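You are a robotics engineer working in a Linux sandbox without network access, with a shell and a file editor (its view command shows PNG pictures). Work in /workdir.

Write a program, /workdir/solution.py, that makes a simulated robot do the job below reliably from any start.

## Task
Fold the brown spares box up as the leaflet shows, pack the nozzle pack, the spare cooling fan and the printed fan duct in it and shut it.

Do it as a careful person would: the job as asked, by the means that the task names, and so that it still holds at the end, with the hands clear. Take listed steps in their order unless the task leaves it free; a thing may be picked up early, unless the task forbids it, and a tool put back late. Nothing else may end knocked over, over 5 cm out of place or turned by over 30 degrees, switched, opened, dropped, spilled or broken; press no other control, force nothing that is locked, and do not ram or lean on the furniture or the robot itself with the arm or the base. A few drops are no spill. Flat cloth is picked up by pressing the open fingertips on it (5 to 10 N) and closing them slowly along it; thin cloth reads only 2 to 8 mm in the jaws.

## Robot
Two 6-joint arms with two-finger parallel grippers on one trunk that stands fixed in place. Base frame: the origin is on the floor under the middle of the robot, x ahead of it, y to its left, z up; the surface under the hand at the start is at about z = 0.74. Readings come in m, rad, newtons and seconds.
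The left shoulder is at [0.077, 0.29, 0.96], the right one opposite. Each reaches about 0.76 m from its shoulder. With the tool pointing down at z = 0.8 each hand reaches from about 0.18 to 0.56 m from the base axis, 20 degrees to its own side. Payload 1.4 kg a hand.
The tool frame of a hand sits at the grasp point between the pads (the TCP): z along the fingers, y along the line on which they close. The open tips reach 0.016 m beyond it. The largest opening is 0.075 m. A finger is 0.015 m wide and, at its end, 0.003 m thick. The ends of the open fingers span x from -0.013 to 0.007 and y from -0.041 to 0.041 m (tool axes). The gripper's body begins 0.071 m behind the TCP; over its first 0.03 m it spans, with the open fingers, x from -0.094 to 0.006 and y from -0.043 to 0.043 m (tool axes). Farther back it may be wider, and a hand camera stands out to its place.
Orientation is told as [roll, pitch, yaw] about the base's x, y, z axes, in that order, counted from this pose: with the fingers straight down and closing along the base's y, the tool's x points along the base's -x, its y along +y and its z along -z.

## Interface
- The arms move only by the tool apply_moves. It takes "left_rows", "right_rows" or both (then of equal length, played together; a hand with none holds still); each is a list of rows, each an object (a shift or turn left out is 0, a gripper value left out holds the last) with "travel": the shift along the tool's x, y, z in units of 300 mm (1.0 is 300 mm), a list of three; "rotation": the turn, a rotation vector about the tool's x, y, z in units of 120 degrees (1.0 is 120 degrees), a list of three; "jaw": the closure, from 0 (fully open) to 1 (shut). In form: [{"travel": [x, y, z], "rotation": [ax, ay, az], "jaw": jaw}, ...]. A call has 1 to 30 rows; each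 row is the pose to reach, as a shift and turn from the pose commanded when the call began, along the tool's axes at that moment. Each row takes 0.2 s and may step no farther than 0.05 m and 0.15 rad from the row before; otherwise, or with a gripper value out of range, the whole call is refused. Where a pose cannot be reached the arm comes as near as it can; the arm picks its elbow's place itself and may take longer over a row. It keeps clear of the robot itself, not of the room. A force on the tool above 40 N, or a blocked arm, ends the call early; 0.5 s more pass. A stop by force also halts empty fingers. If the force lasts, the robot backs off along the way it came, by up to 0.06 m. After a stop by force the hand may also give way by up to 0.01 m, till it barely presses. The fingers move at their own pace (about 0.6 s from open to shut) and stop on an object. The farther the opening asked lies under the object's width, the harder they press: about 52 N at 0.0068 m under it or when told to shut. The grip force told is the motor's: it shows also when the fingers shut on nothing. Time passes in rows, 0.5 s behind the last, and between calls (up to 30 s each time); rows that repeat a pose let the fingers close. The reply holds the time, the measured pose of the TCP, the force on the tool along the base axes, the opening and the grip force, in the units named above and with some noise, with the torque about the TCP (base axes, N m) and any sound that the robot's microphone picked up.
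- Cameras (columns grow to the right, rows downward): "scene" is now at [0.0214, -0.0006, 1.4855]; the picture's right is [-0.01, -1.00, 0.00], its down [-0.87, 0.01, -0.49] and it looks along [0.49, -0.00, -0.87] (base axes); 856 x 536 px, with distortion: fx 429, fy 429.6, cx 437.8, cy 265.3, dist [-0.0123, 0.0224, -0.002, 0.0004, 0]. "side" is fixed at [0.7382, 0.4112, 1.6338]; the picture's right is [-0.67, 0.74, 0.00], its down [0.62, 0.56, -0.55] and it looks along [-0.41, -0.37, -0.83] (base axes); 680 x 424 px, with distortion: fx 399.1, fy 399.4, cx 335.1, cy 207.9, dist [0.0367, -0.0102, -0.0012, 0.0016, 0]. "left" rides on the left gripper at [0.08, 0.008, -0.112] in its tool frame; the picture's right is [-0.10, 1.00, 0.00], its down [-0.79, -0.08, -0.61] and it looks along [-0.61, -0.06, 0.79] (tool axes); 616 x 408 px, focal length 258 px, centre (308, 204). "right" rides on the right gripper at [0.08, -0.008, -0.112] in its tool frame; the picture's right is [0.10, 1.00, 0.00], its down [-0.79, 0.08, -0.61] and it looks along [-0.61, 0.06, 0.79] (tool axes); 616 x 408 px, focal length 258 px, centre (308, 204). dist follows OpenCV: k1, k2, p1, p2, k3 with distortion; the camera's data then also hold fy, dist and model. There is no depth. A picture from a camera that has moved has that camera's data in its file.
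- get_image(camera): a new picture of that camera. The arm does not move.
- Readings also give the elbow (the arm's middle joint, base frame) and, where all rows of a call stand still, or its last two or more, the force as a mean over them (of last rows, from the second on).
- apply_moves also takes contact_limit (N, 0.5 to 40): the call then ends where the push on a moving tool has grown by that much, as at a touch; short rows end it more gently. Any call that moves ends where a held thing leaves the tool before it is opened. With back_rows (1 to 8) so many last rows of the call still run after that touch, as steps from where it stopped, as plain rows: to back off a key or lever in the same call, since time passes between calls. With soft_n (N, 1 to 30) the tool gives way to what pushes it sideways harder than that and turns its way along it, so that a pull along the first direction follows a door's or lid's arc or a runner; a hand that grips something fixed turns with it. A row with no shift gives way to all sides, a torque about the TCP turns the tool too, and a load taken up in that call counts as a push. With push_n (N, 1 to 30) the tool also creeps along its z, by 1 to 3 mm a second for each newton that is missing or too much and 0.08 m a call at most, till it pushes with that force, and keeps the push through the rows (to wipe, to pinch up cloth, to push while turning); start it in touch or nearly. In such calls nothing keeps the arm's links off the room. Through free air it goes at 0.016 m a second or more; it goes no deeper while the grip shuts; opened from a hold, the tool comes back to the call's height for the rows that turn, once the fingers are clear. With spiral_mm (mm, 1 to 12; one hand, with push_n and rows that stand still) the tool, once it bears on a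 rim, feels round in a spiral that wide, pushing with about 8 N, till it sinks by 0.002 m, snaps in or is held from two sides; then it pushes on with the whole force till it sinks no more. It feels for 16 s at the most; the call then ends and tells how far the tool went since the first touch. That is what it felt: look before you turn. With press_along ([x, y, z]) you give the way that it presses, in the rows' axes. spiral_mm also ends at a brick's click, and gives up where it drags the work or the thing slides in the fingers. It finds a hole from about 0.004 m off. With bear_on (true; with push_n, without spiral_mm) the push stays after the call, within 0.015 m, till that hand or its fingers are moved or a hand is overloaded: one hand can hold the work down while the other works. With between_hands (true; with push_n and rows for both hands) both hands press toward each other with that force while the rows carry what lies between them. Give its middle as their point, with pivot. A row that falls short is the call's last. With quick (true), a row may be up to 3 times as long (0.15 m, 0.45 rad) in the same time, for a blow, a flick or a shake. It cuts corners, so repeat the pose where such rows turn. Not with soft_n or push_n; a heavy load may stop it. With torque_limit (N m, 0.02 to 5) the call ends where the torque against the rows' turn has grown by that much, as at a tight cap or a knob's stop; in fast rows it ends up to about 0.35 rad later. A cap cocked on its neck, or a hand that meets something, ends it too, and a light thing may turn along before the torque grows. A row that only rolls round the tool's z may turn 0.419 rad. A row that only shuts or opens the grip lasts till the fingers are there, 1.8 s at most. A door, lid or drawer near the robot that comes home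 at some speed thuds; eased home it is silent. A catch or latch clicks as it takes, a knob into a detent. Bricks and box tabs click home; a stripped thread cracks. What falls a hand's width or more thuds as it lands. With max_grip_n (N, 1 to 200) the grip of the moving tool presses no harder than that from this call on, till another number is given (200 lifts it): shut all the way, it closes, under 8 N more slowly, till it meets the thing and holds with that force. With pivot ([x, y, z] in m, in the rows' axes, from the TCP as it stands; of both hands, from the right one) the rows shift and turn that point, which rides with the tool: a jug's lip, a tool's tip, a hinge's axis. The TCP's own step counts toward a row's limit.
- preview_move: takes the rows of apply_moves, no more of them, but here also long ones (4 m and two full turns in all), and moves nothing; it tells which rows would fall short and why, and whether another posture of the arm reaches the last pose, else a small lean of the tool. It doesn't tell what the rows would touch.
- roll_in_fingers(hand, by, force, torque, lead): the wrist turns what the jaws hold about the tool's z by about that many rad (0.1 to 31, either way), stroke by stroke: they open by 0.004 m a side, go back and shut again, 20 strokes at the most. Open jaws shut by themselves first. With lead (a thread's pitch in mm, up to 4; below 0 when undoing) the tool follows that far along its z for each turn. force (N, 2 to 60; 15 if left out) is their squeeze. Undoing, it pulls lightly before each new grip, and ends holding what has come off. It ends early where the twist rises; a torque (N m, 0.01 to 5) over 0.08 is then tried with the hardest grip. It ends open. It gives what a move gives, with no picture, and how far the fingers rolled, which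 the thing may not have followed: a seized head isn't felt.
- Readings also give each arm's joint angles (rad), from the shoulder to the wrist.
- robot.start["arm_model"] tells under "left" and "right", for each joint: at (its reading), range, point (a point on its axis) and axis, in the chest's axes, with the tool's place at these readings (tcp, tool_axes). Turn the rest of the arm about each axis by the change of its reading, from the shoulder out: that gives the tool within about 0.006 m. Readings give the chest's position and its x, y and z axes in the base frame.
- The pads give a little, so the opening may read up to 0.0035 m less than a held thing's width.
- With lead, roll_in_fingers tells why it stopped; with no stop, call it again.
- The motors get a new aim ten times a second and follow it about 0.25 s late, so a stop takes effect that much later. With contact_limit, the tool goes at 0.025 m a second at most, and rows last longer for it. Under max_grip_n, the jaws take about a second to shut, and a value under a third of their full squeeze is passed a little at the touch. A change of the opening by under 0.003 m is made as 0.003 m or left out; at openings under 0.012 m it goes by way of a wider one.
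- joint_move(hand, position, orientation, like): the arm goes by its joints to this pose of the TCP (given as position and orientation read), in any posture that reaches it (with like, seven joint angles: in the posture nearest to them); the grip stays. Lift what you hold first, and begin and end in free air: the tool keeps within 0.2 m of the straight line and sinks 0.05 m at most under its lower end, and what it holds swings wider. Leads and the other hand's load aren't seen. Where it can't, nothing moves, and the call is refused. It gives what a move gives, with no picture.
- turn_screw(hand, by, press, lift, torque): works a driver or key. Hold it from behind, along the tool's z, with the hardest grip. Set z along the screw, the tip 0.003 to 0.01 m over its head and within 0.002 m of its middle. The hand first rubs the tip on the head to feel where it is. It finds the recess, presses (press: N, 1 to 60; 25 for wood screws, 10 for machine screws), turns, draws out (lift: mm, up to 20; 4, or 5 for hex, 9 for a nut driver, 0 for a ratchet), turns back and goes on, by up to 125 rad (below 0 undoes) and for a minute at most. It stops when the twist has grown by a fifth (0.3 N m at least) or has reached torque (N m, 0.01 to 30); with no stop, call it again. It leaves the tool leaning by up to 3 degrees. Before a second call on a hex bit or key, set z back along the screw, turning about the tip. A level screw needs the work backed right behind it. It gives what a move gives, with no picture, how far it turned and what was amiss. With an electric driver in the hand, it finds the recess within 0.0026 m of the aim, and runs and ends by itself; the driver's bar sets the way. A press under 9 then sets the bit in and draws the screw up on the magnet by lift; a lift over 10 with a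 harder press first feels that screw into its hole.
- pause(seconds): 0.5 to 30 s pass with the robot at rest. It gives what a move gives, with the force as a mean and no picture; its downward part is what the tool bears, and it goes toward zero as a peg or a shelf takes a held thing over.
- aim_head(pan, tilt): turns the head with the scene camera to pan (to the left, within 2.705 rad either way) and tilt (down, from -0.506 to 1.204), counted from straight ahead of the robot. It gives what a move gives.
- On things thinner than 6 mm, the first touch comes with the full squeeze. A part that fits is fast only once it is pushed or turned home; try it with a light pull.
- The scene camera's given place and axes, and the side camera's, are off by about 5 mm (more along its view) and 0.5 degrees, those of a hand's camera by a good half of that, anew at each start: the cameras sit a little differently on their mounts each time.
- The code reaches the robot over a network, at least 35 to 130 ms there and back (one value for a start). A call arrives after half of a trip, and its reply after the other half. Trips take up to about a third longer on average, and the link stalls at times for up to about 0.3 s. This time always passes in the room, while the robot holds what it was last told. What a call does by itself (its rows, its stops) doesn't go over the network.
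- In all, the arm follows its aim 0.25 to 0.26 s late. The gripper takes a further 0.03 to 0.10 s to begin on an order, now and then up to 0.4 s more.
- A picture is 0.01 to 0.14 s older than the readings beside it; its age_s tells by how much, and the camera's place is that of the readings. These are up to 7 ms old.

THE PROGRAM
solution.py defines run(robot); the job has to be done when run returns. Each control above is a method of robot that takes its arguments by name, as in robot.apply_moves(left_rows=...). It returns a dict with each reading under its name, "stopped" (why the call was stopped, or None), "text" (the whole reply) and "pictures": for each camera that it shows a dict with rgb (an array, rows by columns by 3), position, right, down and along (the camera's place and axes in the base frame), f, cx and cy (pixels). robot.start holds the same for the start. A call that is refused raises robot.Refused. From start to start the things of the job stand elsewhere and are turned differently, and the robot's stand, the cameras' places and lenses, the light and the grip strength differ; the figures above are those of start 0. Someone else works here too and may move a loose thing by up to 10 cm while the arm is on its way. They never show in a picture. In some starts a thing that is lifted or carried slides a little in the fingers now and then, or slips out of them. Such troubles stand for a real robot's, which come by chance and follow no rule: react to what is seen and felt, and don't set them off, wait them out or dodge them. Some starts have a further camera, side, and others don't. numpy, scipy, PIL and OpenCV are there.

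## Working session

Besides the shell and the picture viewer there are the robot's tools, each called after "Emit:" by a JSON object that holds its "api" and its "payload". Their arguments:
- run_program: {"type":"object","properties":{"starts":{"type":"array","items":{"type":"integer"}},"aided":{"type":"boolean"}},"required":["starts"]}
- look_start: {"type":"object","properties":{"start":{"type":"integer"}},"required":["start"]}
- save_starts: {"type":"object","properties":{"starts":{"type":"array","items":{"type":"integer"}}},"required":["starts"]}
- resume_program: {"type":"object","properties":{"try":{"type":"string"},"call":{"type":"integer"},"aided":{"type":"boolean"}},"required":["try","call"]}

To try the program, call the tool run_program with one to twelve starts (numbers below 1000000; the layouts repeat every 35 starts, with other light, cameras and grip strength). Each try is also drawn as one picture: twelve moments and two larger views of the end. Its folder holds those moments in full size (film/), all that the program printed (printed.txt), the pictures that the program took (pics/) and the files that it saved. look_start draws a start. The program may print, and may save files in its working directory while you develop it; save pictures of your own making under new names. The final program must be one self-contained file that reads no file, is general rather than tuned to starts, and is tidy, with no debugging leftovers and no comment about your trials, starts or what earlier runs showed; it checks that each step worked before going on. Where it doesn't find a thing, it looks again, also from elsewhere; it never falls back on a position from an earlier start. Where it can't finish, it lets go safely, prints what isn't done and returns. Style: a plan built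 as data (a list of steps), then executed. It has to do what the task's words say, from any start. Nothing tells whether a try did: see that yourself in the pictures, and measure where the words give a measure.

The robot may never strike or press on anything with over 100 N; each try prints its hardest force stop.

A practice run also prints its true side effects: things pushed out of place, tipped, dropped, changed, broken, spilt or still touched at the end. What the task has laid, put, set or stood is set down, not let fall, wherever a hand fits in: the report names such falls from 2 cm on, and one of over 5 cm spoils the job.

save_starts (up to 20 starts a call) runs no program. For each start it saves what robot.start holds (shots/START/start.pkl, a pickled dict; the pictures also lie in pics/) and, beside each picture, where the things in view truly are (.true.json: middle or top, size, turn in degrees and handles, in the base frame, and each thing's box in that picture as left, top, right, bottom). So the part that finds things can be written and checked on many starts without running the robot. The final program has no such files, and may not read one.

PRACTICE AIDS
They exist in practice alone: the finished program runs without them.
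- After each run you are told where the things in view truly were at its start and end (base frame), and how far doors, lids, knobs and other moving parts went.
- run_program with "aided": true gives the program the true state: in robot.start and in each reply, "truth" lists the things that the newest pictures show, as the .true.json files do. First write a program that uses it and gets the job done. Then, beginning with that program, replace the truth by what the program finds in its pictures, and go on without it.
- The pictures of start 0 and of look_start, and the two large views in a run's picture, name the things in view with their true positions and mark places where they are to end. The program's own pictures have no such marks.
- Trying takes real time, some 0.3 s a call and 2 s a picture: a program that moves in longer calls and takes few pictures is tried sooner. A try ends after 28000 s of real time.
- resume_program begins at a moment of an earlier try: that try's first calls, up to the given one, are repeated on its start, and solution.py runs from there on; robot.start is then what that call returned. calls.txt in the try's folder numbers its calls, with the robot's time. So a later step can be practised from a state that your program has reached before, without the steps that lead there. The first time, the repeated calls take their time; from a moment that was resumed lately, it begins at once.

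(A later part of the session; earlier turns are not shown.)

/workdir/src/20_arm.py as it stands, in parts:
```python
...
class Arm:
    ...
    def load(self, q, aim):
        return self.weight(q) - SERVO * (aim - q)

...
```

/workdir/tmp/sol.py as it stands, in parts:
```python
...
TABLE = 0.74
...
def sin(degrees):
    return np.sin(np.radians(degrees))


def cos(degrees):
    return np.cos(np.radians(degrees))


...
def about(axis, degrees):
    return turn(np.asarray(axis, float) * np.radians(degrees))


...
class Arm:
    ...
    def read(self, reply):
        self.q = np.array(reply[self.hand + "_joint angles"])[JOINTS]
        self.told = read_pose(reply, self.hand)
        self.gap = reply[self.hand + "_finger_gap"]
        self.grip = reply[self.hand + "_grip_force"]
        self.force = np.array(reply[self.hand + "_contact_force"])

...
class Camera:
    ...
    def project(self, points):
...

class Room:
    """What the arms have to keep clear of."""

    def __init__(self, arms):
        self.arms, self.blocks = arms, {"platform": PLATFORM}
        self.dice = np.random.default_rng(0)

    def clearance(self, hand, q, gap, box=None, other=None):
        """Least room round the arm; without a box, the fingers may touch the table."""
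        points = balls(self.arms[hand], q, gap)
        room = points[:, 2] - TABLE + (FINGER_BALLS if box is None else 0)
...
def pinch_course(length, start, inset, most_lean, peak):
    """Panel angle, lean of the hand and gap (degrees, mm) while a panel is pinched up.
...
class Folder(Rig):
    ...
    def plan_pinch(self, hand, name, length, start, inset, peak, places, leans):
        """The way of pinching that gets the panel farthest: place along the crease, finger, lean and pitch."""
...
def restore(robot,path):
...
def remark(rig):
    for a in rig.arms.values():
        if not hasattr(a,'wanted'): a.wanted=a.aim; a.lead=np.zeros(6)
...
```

```bash
cd /workdir && cat src/50_rig.py src/60_fold.py exp/_dev.py exp/e0.py exp/e1.py build.sh v.sh
```

```text
# ---------------------------------------------------------------- moving

class Pose:
    """A pose of the tool, told by the tip of one finger (-1, 1) or the middle between the tips (0)."""

    def __init__(self, tip, R, gap=OPEN, finger=0, force=(0, 0, 0), torque=(0, 0, 0)):
        self.tip, self.R, self.gap, self.finger = np.array(tip, float), R, gap, finger
        self.force, self.torque = np.array(force, float), np.array(torque, float)

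    @property
    def point(self):
        return np.array([0.001, self.finger * max(self.gap, 0) / 2, REACH])

    @property
    def p(self):
        return self.tip - self.R @ self.point

    def changed(self, shift=(0, 0, 0), **changes):
        return Pose(**{**vars(self), "tip": self.tip + shift, **changes})

    def by(self, finger):
        """The same pose, told by another finger."""
        return self.changed(self.R[:, 1] * (finger - self.finger) * self.gap / 2, finger=finger)

    def toward(self, other, share):
        start = vars(self.by(other.finger))
        blend = {key: start[key] + (value - start[key]) * share for key, value in vars(other).items() if key != "R"}
        return Pose(R=self.R @ turn(rotvec(self.R.T @ other.R) * share), **blend)


def tool_axes(fingers, camera=None, closing=None):
    """Tool axes from the fingers' direction and roughly where the camera sits or the jaws close."""
    z = unit(fingers)
    y = unit(np.cross(z, camera)) if closing is None else unit(closing - z * (z @ closing))
    return np.column_stack([np.cross(y, z), y, z])


class Rig:
    """The robot, moved by joint paths and by true poses."""

    def __init__(self, robot):
        self.robot = robot
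        self.arms = {hand: Arm(hand, robot.start) for hand in HANDS}
        self.belief, self.room = Belief(self.arms), Room(self.arms)
        self.goal = {hand: self.here(hand) for hand in HANDS}

    @property
    def box(self):
        return self.belief.box

    def here(self, hand):
        arm = self.arms[hand]
        p, R = arm.pose()
        return Pose(p + R @ (0.001, 0, REACH), R, arm.gap)

    def take(self, reply):
        for arm in self.arms.values():
            arm.read(reply)
        return reply

    def play(self, paths, carrying=False, **options):
        """Run through joint paths {hand: [(readings, gap), ...]}, a row for each entry."""
        while any(paths.values()):
            paths = {hand: self.paced(hand, path) for hand, path in paths.items()}
            count = max(len(path) for path in paths.values())
            paths = {hand: path + path[-1:] * (count - len(path)) for hand, path in paths.items()}
            rows = {hand + "_rows": self.arms[hand].rows(path[:30]) for hand, path in paths.items()}
            reply = self.take(self.robot.apply_moves(**rows, **options))
            done, why = 30, reply["stopped"] or ("out of reach" if "short by" in reply["text"] else None)
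            if why:
                for hand in paths:
                    self.arms[hand].aim_here()
                row = re.search(r"row (\d+).*left the tool", why)
                if carrying or not row:
                    self.goal.update({hand: self.here(hand) for hand in paths})
                    raise Setback("a move ended early: " + why)
                done = min(int(row[1]), count - 1)
            paths = {hand: path[done:] for hand, path in paths.items()}

    def paced(self, hand, path):
        """The path with rows put in wherever a step would be too long."""
        arm, out = self.arms[hand], []
        last, last_pose = arm.wanted, arm.chain(arm.wanted)
        for q, gap in path:
            p, R = arm.chain(q)[:2]
            count = int(max(norm(p - last_pose[0]) / 0.036, norm(rotvec(last_pose[1].T @ R)) / 0.11,
                            abs(q - last).max() / 0.14)) + 1
            out += [(last + (q - last) * k / count, gap) for k in range(1, count + 1)]
            last, last_pose = q, (p, R)
        return out

    def joint_path(self, hand, poses):
        arm, path = self.arms[hand], []
        q = arm.q
        for pose in poses:
            q, short = arm.solve(pose.p, pose.R, q)
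            if short > 0.004:
                raise Setback(f"the {hand} arm does not reach")
            aim = q + arm.straining(q, pose.tip, pose.force, pose.torque)
            path.append((np.clip(aim, arm.limits[0] + 0.01, arm.limits[1] - 0.01), pose.gap))
        return path

    def follow(self, step=0.008, squeeze=200, bite=0.0, carrying=False, **routes):
        """Take each hand through its poses in straight lines, by about step (m) a row.

        The jaws aim bite (m) under the poses' gap, and press with squeeze (N) at most.
        """
        routes = {hand: [self.goal[hand]] + (r if isinstance(r, list) else [r]) for hand, r in routes.items()}
        legs = max(len(r) for r in routes.values())
        routes = {hand: r + r[-1:] * (legs - len(r)) for hand, r in routes.items()}
        dense = {hand: [] for hand in routes}
        for k in range(legs - 1):
            count = int(max(max(norm(a.p - b.p), 0.06 * norm(rotvec(a.R.T @ b.R)), abs(a.gap - b.gap) / 2,
                                norm(a.force - b.force) * step / 4) / step
                            for a, b in (r[k:k + 2] for r in routes.values()))) + 1
            for hand, r in routes.items():
                dense[hand] += [r[k].toward(r[k + 1], (j + 1) / count) for j in range(count)]
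        paths = {hand: self.joint_path(hand, poses) for hand, poses in dense.items()}
        self.goal.update({hand: r[-1] for hand, r in routes.items()})
        self.play({hand: [(q, gap - bite) for q, gap in path] for hand, path in paths.items()},
                  carrying, max_grip_n=squeeze)

    def wait(self, seconds):
        self.take(self.robot.pause(seconds=seconds))

    def swing(self, hand, postures, gap):
        """Go by the joints through these postures."""
        path, last = [], self.arms[hand].wanted
        for q in postures:
            count = int(abs(q - last).max() / 0.1) + 1
            path += [(last + (q - last) * k / count, gap) for k in range(1, count + 1)]
            last = q
        self.play({hand: path})
        self.goal[hand] = self.here(hand)

    def other_balls(self, hand):
        other = self.arms[HANDS[hand == "left"]]
        return balls(other, other.q, other.gap)

    def posture(self, hand, pose):
        """Readings that reach the pose, or None."""
        arm = self.arms[hand]
        bearing = np.arctan2(*(pose.p - arm.points[0])[1::-1])
        for seed in (arm.q, arm.facing(bearing)):
            q, short = arm.solve(pose.p, pose.R, seed)
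            if short < 0.001:
                return q
        return None

    def ease(self, hand, poses):
        """How well an arm can go through these poses: the least of its margins, below 0 if it cannot."""
        arm, q = self.arms[hand], self.posture(hand, poses[0])
        if q is None:
            return -1.0
        least = 1.0
        for pose in poses:
            before = q
            q, short = arm.solve(pose.p, pose.R, q)
            if short > 0.001 or abs(q - before).max() > 1.2:
                return -1.0
            least = min(least, (q - arm.limits[0]).min(), (arm.limits[1] - q).min(), (q[2] - 0.15) / 2,
                        30 * self.room.clearance(hand, q, pose.gap))
        return least

    def go(self, hand, pose):
        """Bring the hand to the pose through free air."""
        q = self.posture(hand, pose)
        if q is None:
            raise Setback(f"the {hand} arm does not reach")
        self.go_to_posture(hand, q, pose.gap)
        self.goal[hand] = pose

    def go_to_posture(self, hand, q, gap):
        arm = self.arms[hand]
        way = self.room.route(hand, arm.wanted, q, max(gap, arm.gap), self.box, self.other_balls(hand))
        self.swing(hand, way, gap)

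    def look(self, name):
        return self.belief.see_box(self.picture(name), name, self.room.hides)

    def picture(self, name):
        camera = Camera(self.robot.get_image(camera=name)["pictures"][name])
        if name in HANDS:
            arm = self.arms[name]
            R = camera.R @ arm.eye_axes.T
            p, _, points, axes = arm.chain(arm.q)
            crept = np.r_[camera.p - R @ arm.eye - arm.told[0], rotvec(R @ arm.told[1].T)]
            arm.q = arm.q + np.linalg.lstsq(arm.jacobian(p, points, axes), crept, rcond=0.02)[0]
            arm.told = camera.p - R @ arm.eye, R
            self.belief.fade_play(name)
        self.belief.set_camera(camera, name)
        return camera


# ---------------------------------------------------------------- folding

SETTING = 10          # seconds for which a crease is held bent


def rest_angle(peak):
    """Where a crease springs back to after it was held at this angle."""
    return max(0.0, 0.61 * peak - 2.3)


def peak_for(rest):
    return (rest + 2.3) / 0.61


def pinch_course(length, start, inset, most_lean, peak):
    """Panel angle, lean of the hand and gap (degrees, mm) while a panel is pinched up.

    One fingertip presses on the card inset mm inside the crease. The other finger takes the panel's edge, and
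    the hand leans over so that the edge need not slide on it until the panel is steep enough to do so.
    """
    def edge(angle):
        return np.array([inset + length * cos(angle) + 1.4 * sin(angle), length * sin(angle) - 1.4 * cos(angle) - 1.4])

    course, height = [], max(edge(start)[1], 0)
    for angle in np.arange(start, peak + 2, 2.0):
        corner = edge(angle)
        lean = np.degrees(np.arctan2(corner[1], corner[0]) - np.arcsin(min(1, height / norm(corner))))
        if lean > most_lean and angle - most_lean < 42:
            break
        lean = min(max([lean] + [row[1] for row in course[-1:]]), most_lean)
        closing = np.array([cos(lean), sin(lean)])
        if corner @ closing < 4:
            break
        across = (inset * sin(angle) + 1.4 + 1.4 * cos(angle)) / sin(angle - lean) if angle > 90 + lean else np.inf
        course.append((angle, lean, across if angle > 90 + lean else corner @ closing))
    return course


class Folder(Rig):
    """Folds single creases."""

    def plan_pinch(self, hand, name, length, start, inset, peak, places, leans):
        """The way of pinching that gets the panel farthest: place along the crease, finger, lean and pitch."""
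        ways = []
        for along, inner, pitch in product(places, (1, -1), (0, -15, -30)):
            crease = Crease(self.box, name, along)
            for lean in leans:
                course = pinch_course(length, start, inset, lean, peak)
                poses = [self.pinch_pose(crease, inset, inner, pitch, row) for row in (course[0], course[-1])]
                ease = self.ease(hand, poses)
                if ease > 0.06:
                    ways.append((min(course[-1][0], peak) + 20 * min(ease, 0.3) - abs(pitch) / 2 - abs(along) / 20,
                                 along, inner, pitch, lean))
                    break
        if not ways:
            raise Setback(f"the {hand} arm does not reach the {name}")
        return max(ways)[1:]

    @staticmethod
    def pinch_pose(crease, inset, inner, pitch, row, press=0.0, share=0.0):
        _, lean, gap = row
        force = -press * crease.up
        return Pose(crease.at(-inset, 0, 1.4), crease.astride(90 + lean, inner, pitch), min(gap / 1000, OPEN), inner,
                    force, np.cross(crease.way(lean) * share * gap / 1000, force))

    def pinch(self, hand, name, length, peak, places=(0,), leans=(60, 50, 40, 35, 30, 25, 20), start=None, most_inset=45):
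        """One stroke that bends a panel up from card that lies on the table; returns the angle reached."""
        start = max(0.0, self.box[name] if start is None else start)
        inset = 3.0 if start < 9 else min(most_inset, 70 - length * cos(start))
        along, inner, pitch, lean = self.plan_pinch(hand, name, length, start, inset, peak, places, leans)
        course = pinch_course(length, start, inset, lean, peak)
        log('  pinch',name,f'start {start:.0f} inset {inset:.0f}',along,inner,pitch,lean,np.round(course[-1]))
        wide = (*course[0][:2], course[0][2] + 9)

        def pose(row, *load):
            return self.pinch_pose(crease, inset, inner, pitch, row, *load)

        crease = Crease(self.box, name, along)
        over = crease.up * (length * sin(start) + 22) / 1000
        self.go(hand, pose(wide).changed(over))
        self.look(hand)
        crease = Crease(self.box, name, along)
        flat = 0.2 * (start < 9)
        self.follow(0.005, **{hand: [pose(wide).changed(over), pose(wide).changed(0.003 * crease.up),
                                     pose(wide).changed(-0.001 * crease.up), pose(wide, 22, 1.5 * flat)]})
        self.follow(0.002, 10, 0.006, **{hand: [pose(course[0], 22, flat)] * 3})
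        trace('bite',self,hand)
        self.follow(0.006, 10, 0.005, **{hand: [pose(row, 22) for row in course[2:-1:3] + course[-1:]]})
        trace('bent',self,hand)
        self.wait(SETTING)
        rest = rest_angle(course[-1][0])
        loose = (rest, 0.4 * lean, min(74, inset + max(length * cos(rest), 0) + 14))
        self.follow(**{hand: [pose((0, lean, course[-1][2] + 6), 15), pose(loose, 12), pose(loose),
                              pose(loose).changed(crease.up * (length + 15) / 1000)]})
        trace('off',self,hand)
        self.belief.loosen(0.006, 2)
        return course[-1][0]

    def raise_panel(self, hand, name, length, rest, **options):
        for _ in range(6):
            peak = self.pinch(hand, name, length, peak_for(rest), **options)
            self.belief.expect(8, **{name: max(self.box[name], rest_angle(peak))})
            self.look(hand)
            if self.box[name] > rest - 5:
                return
        raise Setback(f"the {name} does not stay up")




# ================================================================ DEV HARNESS
import os, pickle, time, traceback
TRUTH={'left side':'sideL','right side':'sideR','left front ear':'fearL','right front ear':'fearR','left back ear':'bearL','right back ear':'bearR','front wall':'front','wall top':'top','inner wall':'inner','back wall':'back','lid':'lid','left lid wing':'wingL','right lid wing':'wingR','lid flap':'flap','':'box','nozzle pack':'pack','spare cooling fan':'fan','printed fan duct':'duct'}
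def log(*a):
    with open('log.txt','a') as f: print(*a,file=f)
def fm(v,k=1,d=0): return ','.join(f'{x*k:.{d}f}' for x in np.ravel(v))
class Spy:
    def __init__(s,robot):
        s.r=robot; s.start=robot.start; s.Refused=robot.Refused; s.n=0; s.truth={}; s.fresh={}; s.note(robot.start); s.t=0; s.hook=None
    def note(s,r):
        s.t=r.get('t',0) or getattr(s,'t',0); s.reply=r
        if 'truth' in r:
            s.fresh={}
            for t in r['truth']:
                n=TRUTH.get(t['name'].replace('brown spares box','').strip())
                if n: s.truth[n]=s.fresh[n]=t
        return r
    def __getattr__(s,name):
        def call(**k):
            s.n+=1; r=s.note(getattr(s.r,name)(**k))
            ex=[l for l in r.get('text','').split('\n') if l and not l.startswith(('left_','right_','t:','chest','head','left joints','right joints'))]
            if ex and name!='get_image': log('    >>',s.n,' '.join(ex)[:200])
            return r
        return call
def plain(rig):
    B=rig.belief
    return dict(n=rig.robot.n,box=(B.box.p,B.box.R,B.box.angles),scene=B.scene,P=B.P,seen=B.seen_at,blocks=rig.room.blocks,truth=rig.robot.truth,
        arms={h:dict(vars(a)) for h,a in rig.arms.items()},goal={h:dict(vars(g)) for h,g in rig.goal.items()},extra=getattr(rig,'extra',{}))
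def mark(rig,name):
    pickle.dump(plain(rig),open(f'mark_{name}.pkl','wb')); log(f'== mark {name} call {rig.robot.n} t={rig.robot.t:.0f}')
def restore(robot,path):
    import glob
    run,name=path.split(':'); d=pickle.load(open(glob.glob(f'/workdir/runs/{run}_*')[0]+f'/mark_{name}.pkl','rb'))
    rig=TOP.__new__(TOP); rig.robot=robot; robot.n=d['n']; robot.truth={**d['truth'],**robot.truth}; rig.arms={}; rig.goal={}
    for h in HANDS:
        a=Arm.__new__(Arm); vars(a).update(d['arms'][h]); rig.arms[h]=a
        rig.goal[h]=Pose(**{k:v for k,v in d['goal'][h].items() if k!='point'})
    B=rig.belief=Belief(rig.arms); B.box=Box(*d['box']); B.scene=d['scene']; B.P=d['P']; B.seen_at=d['seen']
    rig.room=Room(rig.arms); rig.room.blocks=d['blocks']; rig.extra=d['extra']
    return rig
def show(rig,tag='',hands=''):
    s=rig.robot; b=rig.box; o=f'{s.n:3d} {tag}'
    for h in hands:
        h={'l':'left','r':'right'}[h]; a=rig.arms[h]; g=rig.goal[h]; me=rig.here(h).by(g.finger)
        o+=f" {h[0]}:{fm(b.R.T@(me.tip-b.p),1e3)} e {fm(b.R.T@(me.tip-g.tip),1e3)} dR {fm(np.degrees(b.R.T@rotvec(me.R@g.R.T)))} F {fm(b.R.T@a.force)} g{a.gap*1e3:.0f}/{a.grip:.0f} |"
    t=s.fresh.get('box')
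    if t: o+=f" box {fm(b.R.T@(np.array(t['centre'])-b.p),1e3)} y{t['yaw']-b.yaw:.0f} t{t['tilt']}"
    log(o,' '.join(f"{n}={t['now']:.0f}" for n,t in s.fresh.items() if 'now' in t and abs(t['now'])>0.7))
def beliefs(rig):
    log('    belief',' '.join(f"{n}={rig.box[n]:.0f}±{rig.belief.spread(n):.0f}" for n in NAMES[1:] if abs(rig.box[n])>.7 or rig.belief.spread(n)>1))
def cheat(rig,spread=2):
    rig.belief.expect(spread,**{n:t['now'] for n,t in rig.robot.fresh.items() if 'now' in t and (abs(t['now'])>.5 or abs(rig.box[n])>.5)})
def overlay(rig,name,edges,ok):
    im=edges.camera.image.astype(np.uint8)[...,::-1].copy()
    for (u,v),k in zip(edges.uv,ok): cv2.circle(im,(int(u*8),int(v*8)),6,(0,255,0) if k else (0,0,255),-1,cv2.LINE_AA,3)
    os.makedirs('ov',exist_ok=True); cv2.imwrite(f'ov/{rig.robot.n:03d}_{name}.png',im)
def peek(rig,name):
    if name in HANDS: a=rig.box.R.T@(rig.here(name).tip-rig.box.p)
    e,ok=rig.look(name); overlay(rig,name,e,ok)
    d=fm(rig.box.R.T@(rig.here(name).tip-rig.box.p)-a,1e3,1) if name in HANDS else ''
    log(f'    look {rig.robot.n} {name} {ok.sum()}/{len(ok)} {d}')
def snap(rig,name='scene'): rig.robot.get_image(camera=name)
def runner(f,state=None):
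    def run(robot):
        spy=Spy(robot); rig=restore(spy,state) if state else TOP(spy)
        try: f(rig)
        except Exception as e:
            log('EXC',repr(e),' < '.join(f'{x.name}:{x.lineno}' for x in traceback.extract_tb(e.__traceback__)[:0:-1])); show(rig,'end','lr'); snap(rig)
    return run
def dev_start(rig):
    """truth-aided start: place the box, calibrate both hands"""
    t=rig.robot.truth['box']; rig.belief.place(*t['centre'][:2],t['yaw'],0.002,0.6)
    rig.room.blocks['leaflet']=(np.array([t['centre'][0]+0.28,t['centre'][1]+.05,TABLE+.13]),np.eye(3),np.array([.08,.22,.135]))
    for h in HANDS: rig.belief.see_fingers(Camera(rig.robot.start['pictures'][h]),h)
def park(rig,h):
    a=rig.arms[h]; s=1 if h=='left' else -1
    rig.go(h,Pose([0.30,s*0.48,0.98],tool_axes(-Z,camera=np.array([-1,-s*.6,0]))))
def calibrate(rig,h,views):
    for (x,y,z),yaw,tilt in views:
        R=rig.box.R@about(Z,yaw)@about(X,tilt[0])@about(Y,tilt[1])@tool_axes(-Z,camera=-X)
        try: rig.go(h,Pose(rig.box.at(x,y,z),R))
        except Setback as e: log('   skip',e); continue
        peek(rig,h)
def remark(rig):
    for a in rig.arms.values():
        if not hasattr(a,'wanted'): a.wanted=a.aim; a.lead=np.zeros(6)
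def trace(tag,rig,hands=''):
    show(rig,tag,''.join(h[0] for h in ([hands] if hands in HANDS else hands)))
_look=Rig.look
def _peek(rig,name):
    if name in HANDS: a=rig.box.R.T@(rig.here(name).tip-rig.box.p)
    e,ok=_look(rig,name); overlay(rig,name,e,ok)
    d=fm(rig.box.R.T@(rig.here(name).tip-rig.box.p)-a,1e3,1) if name in HANDS else ''
    T=rig.robot.fresh
    log(f'    look {rig.robot.n} {name} {ok.sum()}/{len(ok)} {d}',' '.join(f"{n}={rig.box[n]:.0f}/{T[n]['now']:.0f}" for n in NAMES[1:] if n in T and abs(rig.box[n]-T[n]['now'])>2))
    return e,ok
Rig.look=_peek
def peek(rig,name): return rig.look(name)
TOP=Folder
def main(rig):
    dev_start(rig)
    park(rig,'right')
    calibrate(rig,'left',[((0,60,150),0,(0,0)),((0,180,90),20,(25,0)),((20,-60,70),-30,(-30,0)),((0,60,60),-80,(0,-15)),((30,200,50),0,(-25,-15))])
    park(rig,'left'); peek(rig,'scene')
    calibrate(rig,'right',[((-20,-80,150),30,(0,-20)),((0,-120,70),50,(25,-10)),((-40,0,70),80,(-25,-20)),((-30,-100,50),0,(20,0)),((-40,-20,60),90,(20,-25))])
    park(rig,'right'); peek(rig,'scene'); show(rig,'','lr'); mark(rig,'cal')
run=runner(main)
def main(rig):
    remark(rig)
    rig.raise_panel('left','sideL',49.2,89); mark(rig,'L')
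    rig.raise_panel('left','sideR',49.2,89); mark(rig,'R')
run=runner(main,'021:cal')
#!/bin/bash
# build.sh [exp file]: solution.py = src/* (+ dev harness + experiment)
cd /workdir; if [ -n "$1" ]; then cat $(ls src/*.py | grep -v 99_) exp/_dev.py "$1" > solution.py; else cat src/*.py > solution.py; fi
python3 -m py_compile solution.py
#!/bin/bash
# v.sh [cols] [scale] [dir]: log + montage of the newest run
d=$(/workdir/last.sh); echo $d; cat $d/log.txt; tail -3 $d/printed.txt
f=$(ls $d/${3:-pics}/*.png 2>/dev/null | grep -v /000_); [ -n "$f" ] && python3 /workdir/dev/mont.py $f -c ${1:-3} -s ${2:-0.8} --crop 180 130 560 400
```

View /workdir/start0/pics/000_scene.png

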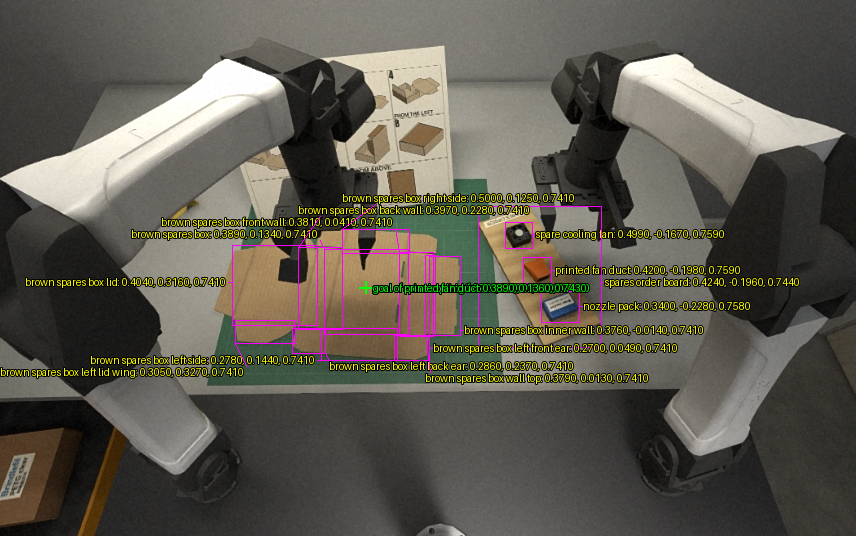

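```bash
cd /workdir && python3 - <<'E'
import json,glob
for s in range(35):
    T={}
    for f in glob.glob(f'shots/{s}/pics/*.true.json'):
        d=json.load(open(f))
        for t in (d if isinstance(d,list) else d.get('things',d)):
            T[t['name']]=t
    if s==0: print(T.keys()); print([v for k,v in T.items() if 'leaf' in k])
    b=T.get('brown spares box'); l=[v for k,v in T.items() if 'leaf' in k]
    print(s,b['centre'][:2],b['yaw'], [(v.get('centre'),v.get('yaw'),v.get('tilt'),v.get('size')) for v in l])
E
```

```text
dict_keys(['brown spares box', 'nozzle pack', 'brown spares box inside', 'spare cooling fan', 'printed fan duct', 'spares order board', 'brown spares box left side', 'brown spares box left front ear', 'brown spares box left back ear', 'brown spares box front wall', 'brown spares box back wall', 'brown spares box inner wall', 'brown spares box wall top', 'brown spares box left lid wing', 'brown spares box right side', 'brown spares box lid'])
[]
0 [0.389, 0.134] -5.0 []
1 [0.401, 0.177] 36.0 []
2 [0.508, 0.158] 13.0 []
3 [0.449, 0.172] 13.0 []
4 [0.504, 0.226] 3.0 []
5 [0.444, 0.228] 25.0 []
6 [0.509, 0.134] 7.0 []
7 [0.405, 0.113] -5.0 []
8 [0.391, 0.208] 19.0 []
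9 [0.515, 0.249] 9.0 []
10 [0.447, 0.241] 3.0 []
11 [0.388, 0.117] 13.0 []
12 [0.452, 0.287] 16.0 []
13 [0.393, 0.241] -25.0 []
14 [0.494, 0.179] -2.0 []
15 [0.494, 0.175] -11.0 []
16 [0.437, 0.344] 22.0 []
17 [0.494, 0.134] 25.0 []
18 [0.442, 0.288] 171.0 []
19 [0.53, 0.062] 38.0 []
20 [0.383, 0.153] 21.0 []
21 [0.391, 0.098] -22.0 []
22 [0.457, 0.184] 11.0 []
23 [0.432, 0.263] -28.0 []
24 [0.508, 0.24] -16.0 []
25 [0.459, 0.149] 28.0 []
26 [0.466, 0.157] 19.0 []
27 [0.46, 0.197] 7.0 []
28 [0.435, 0.151] 26.0 []
29 [0.464, 0.156] -14.0 []
30 [0.406, 0.064] -8.0 []
31 [0.395, 0.177] 17.0 []
32 [0.419, 0.044] -4.0 []
33 [0.479, 0.245] 24.0 []
34 [0.385, 0.283] -163.0 []
```

View /workdir/start0/pics/000_side.png

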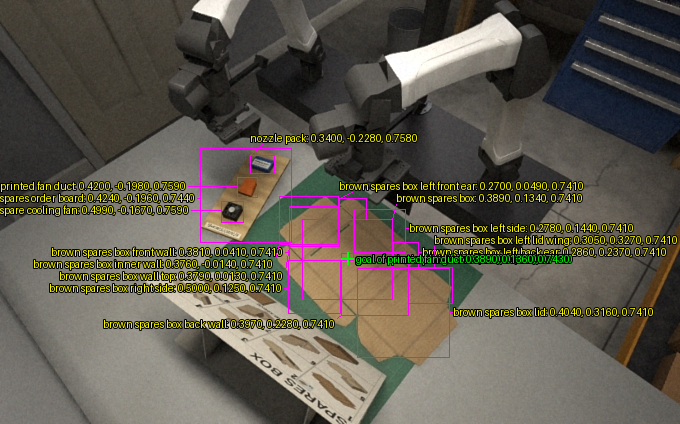

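```bash
cd /workdir && ls runs/021_start0/pics runs/ && grep -il leaflet shots/*/pics/*.true.json | head; python3 - <<'E'
import json,glob
names=set()
for f in glob.glob('/workdir/shots/*/pics/*.true.json'):
    d=json.load(open(f))
    for t in (d if isinstance(d,list) else d.get('things',d)): names.add(t['name'])
print(names)
E
```

```text
runs/:
003_start0
004_start0
004_start3
005_start0
006_start0
007_start0
008_start0
009_start0
010_start0
011_start0
012_start0
013_start0
014_start0
015_start0
016_start0
017_start0
018_start0
019_start30
020_start30
021_start0
022_start0
023_start0
024_start0
025_start0
026_start0
027_start0

runs/021_start0/pics:
000_left.json
000_left.png
000_right.json
000_right.png
000_scene.json
000_scene.png
000_side.json
000_side.png
003_left.json
003_left.png
006_left.json
006_left.png
009_left.json
009_left.png
011_left.json
011_left.png
014_left.json
014_left.png
016_scene.json
016_scene.png
019_right.json
019_right.png
021_right.json
021_right.png
024_right.json
024_right.png
027_right.json
027_right.png
029_right.json
029_right.png
032_scene.json
032_scene.png
{'brown spares box right side', 'printed fan duct', 'brown spares box inner wall', 'brown spares box left back ear', 'brown spares box right back ear', 'nozzle pack', 'brown spares box left side', 'brown spares box left front ear', 'brown spares box wall top', 'brown spares box right lid wing', 'brown spares box inside', 'brown spares box front wall', 'spare cooling fan', 'brown spares box left lid wing', 'brown spares box lid', 'brown spares box back wall', 'brown spares box', 'spares order board', 'brown spares box lid flap', 'brown spares box right front ear'}
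```

```bash
cd /workdir && cat tmp/top.py dev/mont.py last.sh
```

```text
import sys,pickle; sys.path.insert(0,'tmp')
from sol import *
ims=[]
for s in map(int,sys.argv[1:]):
    st=pickle.load(open(f'shots/{s}/start.pkl','rb')); c=Camera(st['pictures']['scene'])
    xs=np.arange(0.85,0.15,-0.003); ys=np.arange(0.68,-0.48,-0.003)
    P=np.stack(list(np.meshgrid(xs,ys,indexing='ij'))+[np.full((len(xs),len(ys)),TABLE)],-1)
    im=c.colours(c.project(P)).astype(np.uint8)[...,::-1].copy()
    for x in np.arange(.2,.85,.1): cv2.line(im,(0,int((.85-x)/.003)),(8,int((.85-x)/.003)),(0,255,255),1)
    for y in (0,.3,-.3): cv2.line(im,(int((.68-y)/.003),225),(int((.68-y)/.003),235),(0,255,255),1)
    cv2.putText(im,str(s),(12,18),0,.55,(0,255,255),1); ims.append(im)
while len(ims)%4: ims.append(ims[0]*0)
cv2.imwrite('tmp/a.png',np.vstack([np.hstack(ims[i:i+4]) for i in range(0,len(ims),4)]))
import sys,cv2,numpy as np,glob
def mont(files,out,cols=3,scale=1.0,crop=None,rot=False):
    ims=[]
    for f in files:
        im=cv2.imread(f) if isinstance(f,str) else f
        if crop and isinstance(f,str) and ('scene' in f or 'film' in f): im=im[crop[1]:crop[3],crop[0]:crop[2]]
        if rot and isinstance(f,str) and ('left' in f.split('/')[-1] or 'right' in f.split('/')[-1]): im=cv2.rotate(im,cv2.ROTATE_180)
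        if ims: 
            s=min(ims[0].shape[1]/im.shape[1],ims[0].shape[0]/im.shape[0]); im=cv2.resize(im,None,fx=s,fy=s,interpolation=cv2.INTER_CUBIC)
            c=np.zeros_like(ims[0]); c[:im.shape[0],:im.shape[1]]=im[:c.shape[0],:c.shape[1]]; im=c
        else: im=cv2.resize(im,None,fx=scale,fy=scale,interpolation=cv2.INTER_CUBIC)
        if isinstance(f,str): cv2.putText(im,f.split('/')[-1][:-4],(5,18),0,.55,(0,255,255),1)
        ims.append(im)
    while len(ims)%cols: ims.append(np.zeros_like(ims[0]))
    cv2.imwrite(out,np.vstack([np.hstack(ims[i:i+cols]) for i in range(0,len(ims),cols)]))
if __name__=='__main__':
    import argparse
    a=argparse.ArgumentParser(); a.add_argument('f',nargs='+'); a.add_argument('-o',default='/workdir/tmp/a.png'); a.add_argument('-c',type=int,default=3); a.add_argument('-s',type=float,default=1); a.add_argument('--crop',type=int,nargs=4); a.add_argument('-r',action='store_true')
    a=a.parse_args(); mont(a.f,a.o,a.c,a.s,a.crop,a.r)
#!/bin/bash
ls -d /workdir/runs/* | sort | tail -1
```

View /workdir/runs/021_start0/pics/032_scene.png

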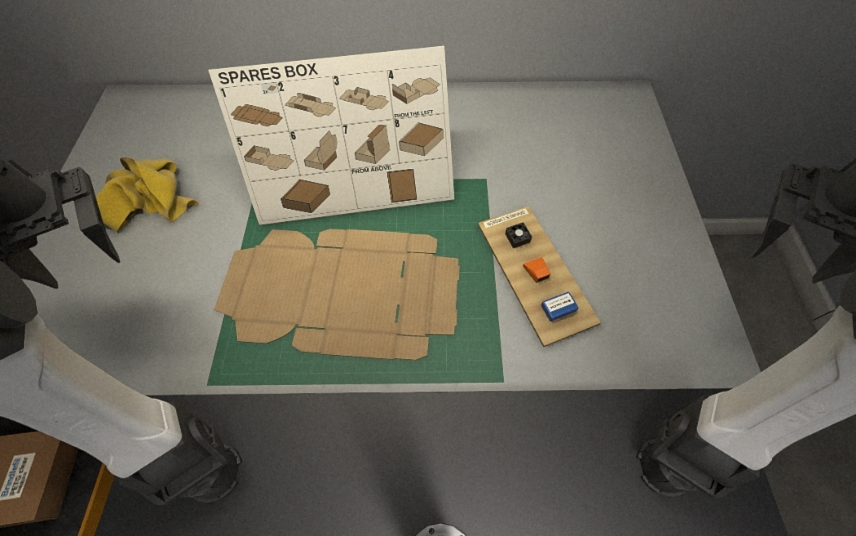

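```bash
cd /workdir && cp solution.py tmp/sol.py && python3 - <<'E'
import sys,json; sys.path.insert(0,'tmp')
from sol import *
from PIL import Image
from scipy.optimize import least_squares
j=json.load(open('runs/021_start0/pics/032_scene.json')); print(j)
j['rgb']=np.array(Image.open('runs/021_start0/pics/032_scene.png').convert('RGB')); c=Camera(j)
uv=np.array([(260,223),(454,199),(444,46),(210,70)],float)
def corners(v):
    x,y,yaw,lean,w,h=v
    R=about(Z,yaw); up=R@np.array([sin(lean),0,cos(lean)]); s=R@Y*w/2; o=np.array([x,y,TABLE+.002])
    return np.array([o+s,o-s,o-s+up*h,o+s+up*h])
r=least_squares(lambda v:(c.project(corners(v))-uv).ravel(),[.58,.18,9,20,.4,.28]); print(r.x,r.fun, corners(r.x))
E
```

```text
{'position': [0.0213, -0.0006, 1.4855], 'right': [-0.0099, -1.0, 0.0], 'down': [-0.8733, 0.0087, -0.4872], 'along': [0.4871, -0.0048, -0.8733], 'f': 429.0, 'cx': 437.8, 'cy': 265.3, 'fy': 429.6, 'dist': [-0.0123, 0.0224, -0.002, 0.0004, 0], 'model': 'radial', 'age_s': 0.03}
[ 0.56930595  0.16229601  8.53159548 30.03383774  0.41337263  0.29547158] [-0.00741934  0.44528711 -0.21012046 -0.42992756  0.16547698  0.35723182
  0.01787654 -0.36540669] [[ 0.53864305  0.36669518  0.742     ]
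 [ 0.59996885 -0.04210316  0.742     ]
 [ 0.74621925 -0.02016343  0.9977986 ]
 [ 0.68489345  0.3886349   0.9977986 ]]
```

```bash
cd /workdir
python3 - <<'E'
import re
p='src/60_fold.py'; s=open(p).read()
s=s.replace("lean = min(max([lean] + [row[1] for row in course[-1:]]), most_lean)","lean = min(max([lean, min(angle - 55, 30)] + [row[1] for row in course[-1:]]), most_lean)")
open(p,'w').write(s)
p='src/45_room.py'; s=open(p).read()
s=s.replace('''

class Room:''','''
LEAFLET_SIZE, LEAFLET_LEAN = np.array([0.006, 0.42, 0.297]), 30


def leaflet_block(x, y, yaw):
    """The leaflet, from the middle of its foot."""
    axes = about(Z, yaw) @ about(Y, LEAFLET_LEAN)
    return np.array([x, y, TABLE]) + axes[:, 2] * LEAFLET_SIZE[2] / 2, axes, LEAFLET_SIZE / 2


class Room:''',1).replace("0.03])\n\nLEAFLET","0.03])\nLEAFLET")
open(p,'w').write(s)
p='exp/_dev.py'; s=open(p).read()
s=s.replace("def remark(rig):\n","def remark(rig):\n    rig.room.blocks['leaflet']=leaflet_block(0.569,0.162,8.5)\n")
open(p,'w').write(s)
E
./build.sh exp/e1.py; cp solution.py tmp/sol.py; python3 - <<'E'
import sys,pickle; sys.path.insert(0,'tmp')
from sol import *
class R: start=pickle.load(open('shots/0/start.pkl','rb')); truth={}
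rig=restore(R,'021:cal'); remark(rig)
for name in ('sideL','sideR'):
  for start in (0,34,55,70):
    inset = 3.0 if start < 9 else min(45, 70 - 49.2 * cos(start))
    try:
        w=rig.plan_pinch('left',name,49.2,start,inset,150,(0,),(60, 50, 40, 35, 30, 25, 20)); print(name,start,inset,w,np.round(pinch_course(49.2,start,inset,w[-1],150)[-1]))
    except Setback as e: print(name,start,e)
E
```

```text
sideL 0 3.0 (0, -1, 0, 50) [54. 49. 50.]
sideL 34 29.21135143029195 (0, -1, 0, 40) [150.  40.  16.]
sideL 55 41.78003933152853 (0, 1, 0, 60) [151.  30.  24.]
sideL 70 45 (0, 1, 0, 60) [150.  30.  26.]
sideR 0 3.0 (0, -1, 0, 35) [38. 33. 51.]
sideR 34 29.21135143029195 (0, -1, 0, 35) [148.  35.  17.]
sideR 55 41.78003933152853 (0, -1, 0, 60) [151.  30.  24.]
sideR 70 45 (0, -1, 0, 60) [150.  30.  26.]
```

Emit:
{"api": "resume_program", "payload": {"try": "021_start0", "call": 25, "aided": true}}

```text
start 0: the program ran to its end; ended at 224 s after 50 calls; force stops 0; side effects: none; picture: runs/028_start0/film.png
truly, at the start (base frame, m): brown spares box middle [0.389, 0.134, 0.741], turned -5.0 degrees; nozzle pack middle [0.34, -0.228, 0.758], turned 111.0 degrees; brown spares box inside top [0.389, 0.136, 0.743], turned -5.0 degrees; spare cooling fan middle [0.499, -0.167, 0.759], turned 111.0 degrees; printed fan duct middle [0.42, -0.198, 0.759], turned 111.0 degrees; spares order board middle [0.424, -0.196, 0.744], turned 111.0 degrees; brown spares box left side middle [0.278, 0.144, 0.741], turned to -0.0 degrees (shut 90.0, open 0.0); brown spares box left front ear middle [0.27, 0.049, 0.741], turned to -0.0 degrees (shut 90.0, open 0.0); brown spares box left back ear middle [0.286, 0.237, 0.741], turned to 0.0 degrees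 (shut 90.0, open 0.0); brown spares box front wall middle [0.381, 0.041, 0.741], turned to -0.0 degrees (shut 90.0, open 0.0); brown spares box back wall middle [0.397, 0.228, 0.741], turned to -0.0 degrees (shut 90.0, open 0.0); brown spares box inner wall middle [0.376, -0.014, 0.741], turned to 0.0 degrees (shut 90.0, open 0.0); brown spares box wall top middle [0.379, 0.013, 0.741], turned to -0.0 degrees (shut 90.0, open 0.0); brown spares box left lid wing middle [0.305, 0.327, 0.741], turned to 0.0 degrees (shut 90.0, open 0.0); brown spares box right side middle [0.5, 0.125, 0.741], turned to -0.0 degrees (shut 90.0, open 0.0); brown spares box lid middle [0.404, 0.316, 0.741], turned to -0.0 degrees (shut 90.0, open 0.0)
truly, at the end (base frame, m): brown spares box middle [0.377, 0.135, 0.742], turned -6.0 degrees; nozzle pack middle [0.34, -0.228, 0.758], turned 111.0 degrees; brown spares box inside top [0.377, 0.137, 0.743], turned -6.0 degrees; spare cooling fan middle [0.499, -0.167, 0.759], turned 111.0 degrees; printed fan duct middle [0.42, -0.198, 0.759], turned 111.0 degrees; brown spares box right side middle [0.465, 0.127, 0.766], turned to 85.5 degrees (shut 90.0, open 0.0); brown spares box right back ear middle [0.475, 0.219, 0.766], turned to -2.1 degrees (shut 90.0, open 0.0); brown spares box right front ear middle [0.456, 0.032, 0.766], turned to -1.5 degrees (shut 90.0, open 0.0); brown spares box back wall middle [0.386, 0.229, 0.742], turned to -0.0 degrees (shut 90.0, open 0.0); brown spares box front wall middle [0.368, 0.042, 0.742], turned to 0.0 degrees (shut 90.0, open 0.0); brown spares box wall top middle [0.365, 0.014, 0.742], turned to -0.0 degrees (shut 90.0, open 0.0); brown spares box left side middle [0.288, 0.144, 0.766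], turned to 82.8 degrees (shut 90.0, open 0.0); brown spares box inner wall middle [0.362, -0.013, 0.742], turned to -0.0 degrees (shut 90.0, open 0.0); brown spares box left back ear middle [0.297, 0.237, 0.766], turned to 0.1 degrees (shut 90.0, open 0.0); brown spares box left front ear middle [0.278, 0.049, 0.766], turned to 0.0 degrees (shut 90.0, open 0.0); brown spares box right lid wing middle [0.495, 0.31, 0.742], turned to 0.0 degrees (shut 90.0, open 0.0)
truly, parts that move: brown spares box left side turns from 90 (shut) to 0 (open) degrees: -0 at the start, -0 to 140.5 on the way, 82.8 at the end; brown spares box left front ear turns from 90 (shut) to 0 (open) degrees: -0 at the start, -8.9 to -0 on the way, 0 at the end; brown spares box left back ear turns from 90 (shut) to 0 (open) degrees: 0 at the start, -9.2 to 0.1 on the way, 0.1 at the end; brown spares box front wall turns from 90 (shut) to 0 (open) degrees: -0 at the start, -0 to 0.1 on the way, 0 at the end; brown spares box back wall turns from 90 (shut) to 0 (open) degrees: -0 at the start, -0 to 0.1 on the way, -0 at the end; brown spares box inner wall turns from 90 (shut) to 0 (open) degrees: 0 at the start, 0 to 0 on the way, -0 at the end; brown spares box wall top turns from 90 (shut) to 0 (open) degrees: -0 at the start, -0 to -0 on the way, -0 at the end; brown spares box left lid wing turns from 90 (shut) to 0 (open) degrees: 0 at the start, 0 to 0 on the way, 0 at the end
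```

```bash
cd /workdir && ./v.sh 3 .7 ov
```

```text
/workdir/runs/028_start0
  pinch sideL start 0 inset 3 0 -1 0 50 [54. 49. 50.]
    look 27 left 125/155 -3.4,2.0,-0.9 
 29 bite l:-91,-2,-0 e -7,-2,-2 dR -0,1,-1 F -1,1,21 g50/20 | box -2,1,1 y-0 t0 
 30 bent l:-94,2,5 e -10,2,4 dR 1,2,-0 F -5,1,25 g46/4 | box -2,1,-0 y-0 t0 sideL=52
 32 off l:-82,-1,66 e 1,-1,0 dR -1,-0,0 F 1,1,-1 g60/0 | box -1,1,1 y-0 t0 sideL=28
    look 33 left 183/215 1.3,0.8,0.3 
  pinch sideL start 28 inset 27 0 1 0 40 [148.  40.  15.]
    look 36 left 142/171 0.9,0.5,0.4 
 38 bite l:-61,0,1 e -1,0,-0 dR 1,-0,-0 F -1,1,23 g68/13 | box -1,1,-0 y-0 t0 sideL=28
 39 bent l:-71,3,7 e -11,3,5 dR 1,2,-0 F -6,2,22 g13/7 | box -1,1,-0 y-0 t0 sideL=137 fearL=-5 bearL=-5
 41 off l:-61,-1,65 e -1,-1,-1 dR -0,0,0 F -0,1,-2 g43/0 | box -1,1,1 y-0 t0 sideL=83
    look 42 left 143/158 1.7,-1.8,0.0 
== mark L call 42 t=116
  pinch sideR start 0 inset 3 0 -1 0 35 [38. 33. 51.]
    look 44 left 110/152 -1.3,0.7,-0.4 
 46 bite l:84,-0,-0 e 1,-0,-1 dR 0,-0,0 F 2,-1,23 g52/14 | box 3,-0,-0 y-0 t0 sideL=83
 47 bent l:85,-2,0 e 2,-2,-1 dR -1,0,-0 F 2,-0,21 g45/0 | box -0,-0,-0 y-0 t0 sideR=12 sideL=83
 49 off l:83,1,65 e -0,1,-1 dR 0,-0,-0 F -0,0,-1 g64/0 | box -0,1,1 y-0 t0 sideR=12 sideL=83
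    look 50 left 125/154 0.3,0.5,-0.0 
  pinch sideR start 13 inset 22 0 -1 0 40 [69. 39. 60.]
    look 52 left 114/143 1.5,-0.4,1.2 
 54 bite l:64,0,2 e -1,0,0 dR 0,-0,-0 F 2,-0,23 g70/8 | box 0,-0,-0 y-0 t0 sideR=14 sideL=83
 55 bent l:70,-3,3 e 5,-3,2 dR -2,-1,-0 F 4,-4,19 g54/4 | box -2,1,-0 y-0 t0 sideR=66 sideL=83
 57 off l:67,4,66 e 3,4,0 dR 1,-0,0 F 6,-4,-1 g74/0 | box -2,1,1 y-0 t0 sideR=36 sideL=83
    look 58 left 160/221 1.2,-2.0,-1.2 
  pinch sideR start 36 inset 30 0 -1 0 35 [150.  35.  17.]
    look 60 left 161/177 0.2,-0.0,0.9 
 62 bite l:57,-0,2 e 0,-0,0 dR 0,0,0 F 2,-1,23 g66/4 | box 0,0,-0 y-0 t0 sideR=42 sideL=83
 63 bent l:66,-3,4 e 9,-3,3 dR -1,-2,0 F 2,1,21 g14/7 | box 0,0,-0 y-0 t0 sideR=138 bearR=-6 fearR=-6 sideL=83
 65 off l:58,3,67 e 1,3,1 dR 1,-0,-0 F 0,1,-1 g45/0 | box -2,-0,1 y-0 t0 sideR=83 sideL=83
    look 66 left 175/191 1.9,0.2,-1.0 
  pinch sideR start 84 inset 45 0 -1 0 60 [152.  30.  25.]
    look 68 left 170/174 0.5,-1.0,-0.2 
 70 bite l:45,-3,1 e 4,-3,-0 dR -1,-1,0 F 1,-1,20 g64/0 | box 2,-1,-0 y0 t0 sideR=86 sideL=83
 71 bent l:53,-3,4 e 12,-3,2 dR -2,-2,0 F 1,0,20 g22/6 | box 2,-1,-0 y0 t0 sideR=141 bearR=-8 fearR=-8 sideL=83
 74 off l:42,3,66 e 1,3,0 dR 1,-0,0 F -1,1,-1 g59/0 | box -2,-1,1 y-1 t0 sideR=86 bearR=-2 fearR=-2 sideL=83
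    look 75 left 173/184 3.3,0.4,-0.2 bearR=0/-2
== mark R call 75 t=224
```

```bash
cd /workdir && tail -5 runs/028_start0/calls.txt | cut -c1-200; wc -l runs/028_start0/calls.txt; wc -l runs/021_start0/calls.txt; grep mark runs/021_start0/log.txt; sed -n 22,30p runs/028_start0/calls.txt | cut -c1-160
```

```text
71 205.4 s apply_moves
72 216.0 s pause
73 222.6 s apply_moves
74 223.6 s apply_moves
75 223.6 s get_image
75 runs/028_start0/calls.txt
25 runs/021_start0/calls.txt
== mark cal call 25 t=48
22 41.7 s apply_moves
23 41.8 s get_image
24 48.5 s apply_moves
25 48.6 s get_image
26 53.5 s apply_moves
27 53.5 s get_image
28 56.6 s apply_moves
29 58.2 s apply_moves
30 61.8 s apply_moves
```

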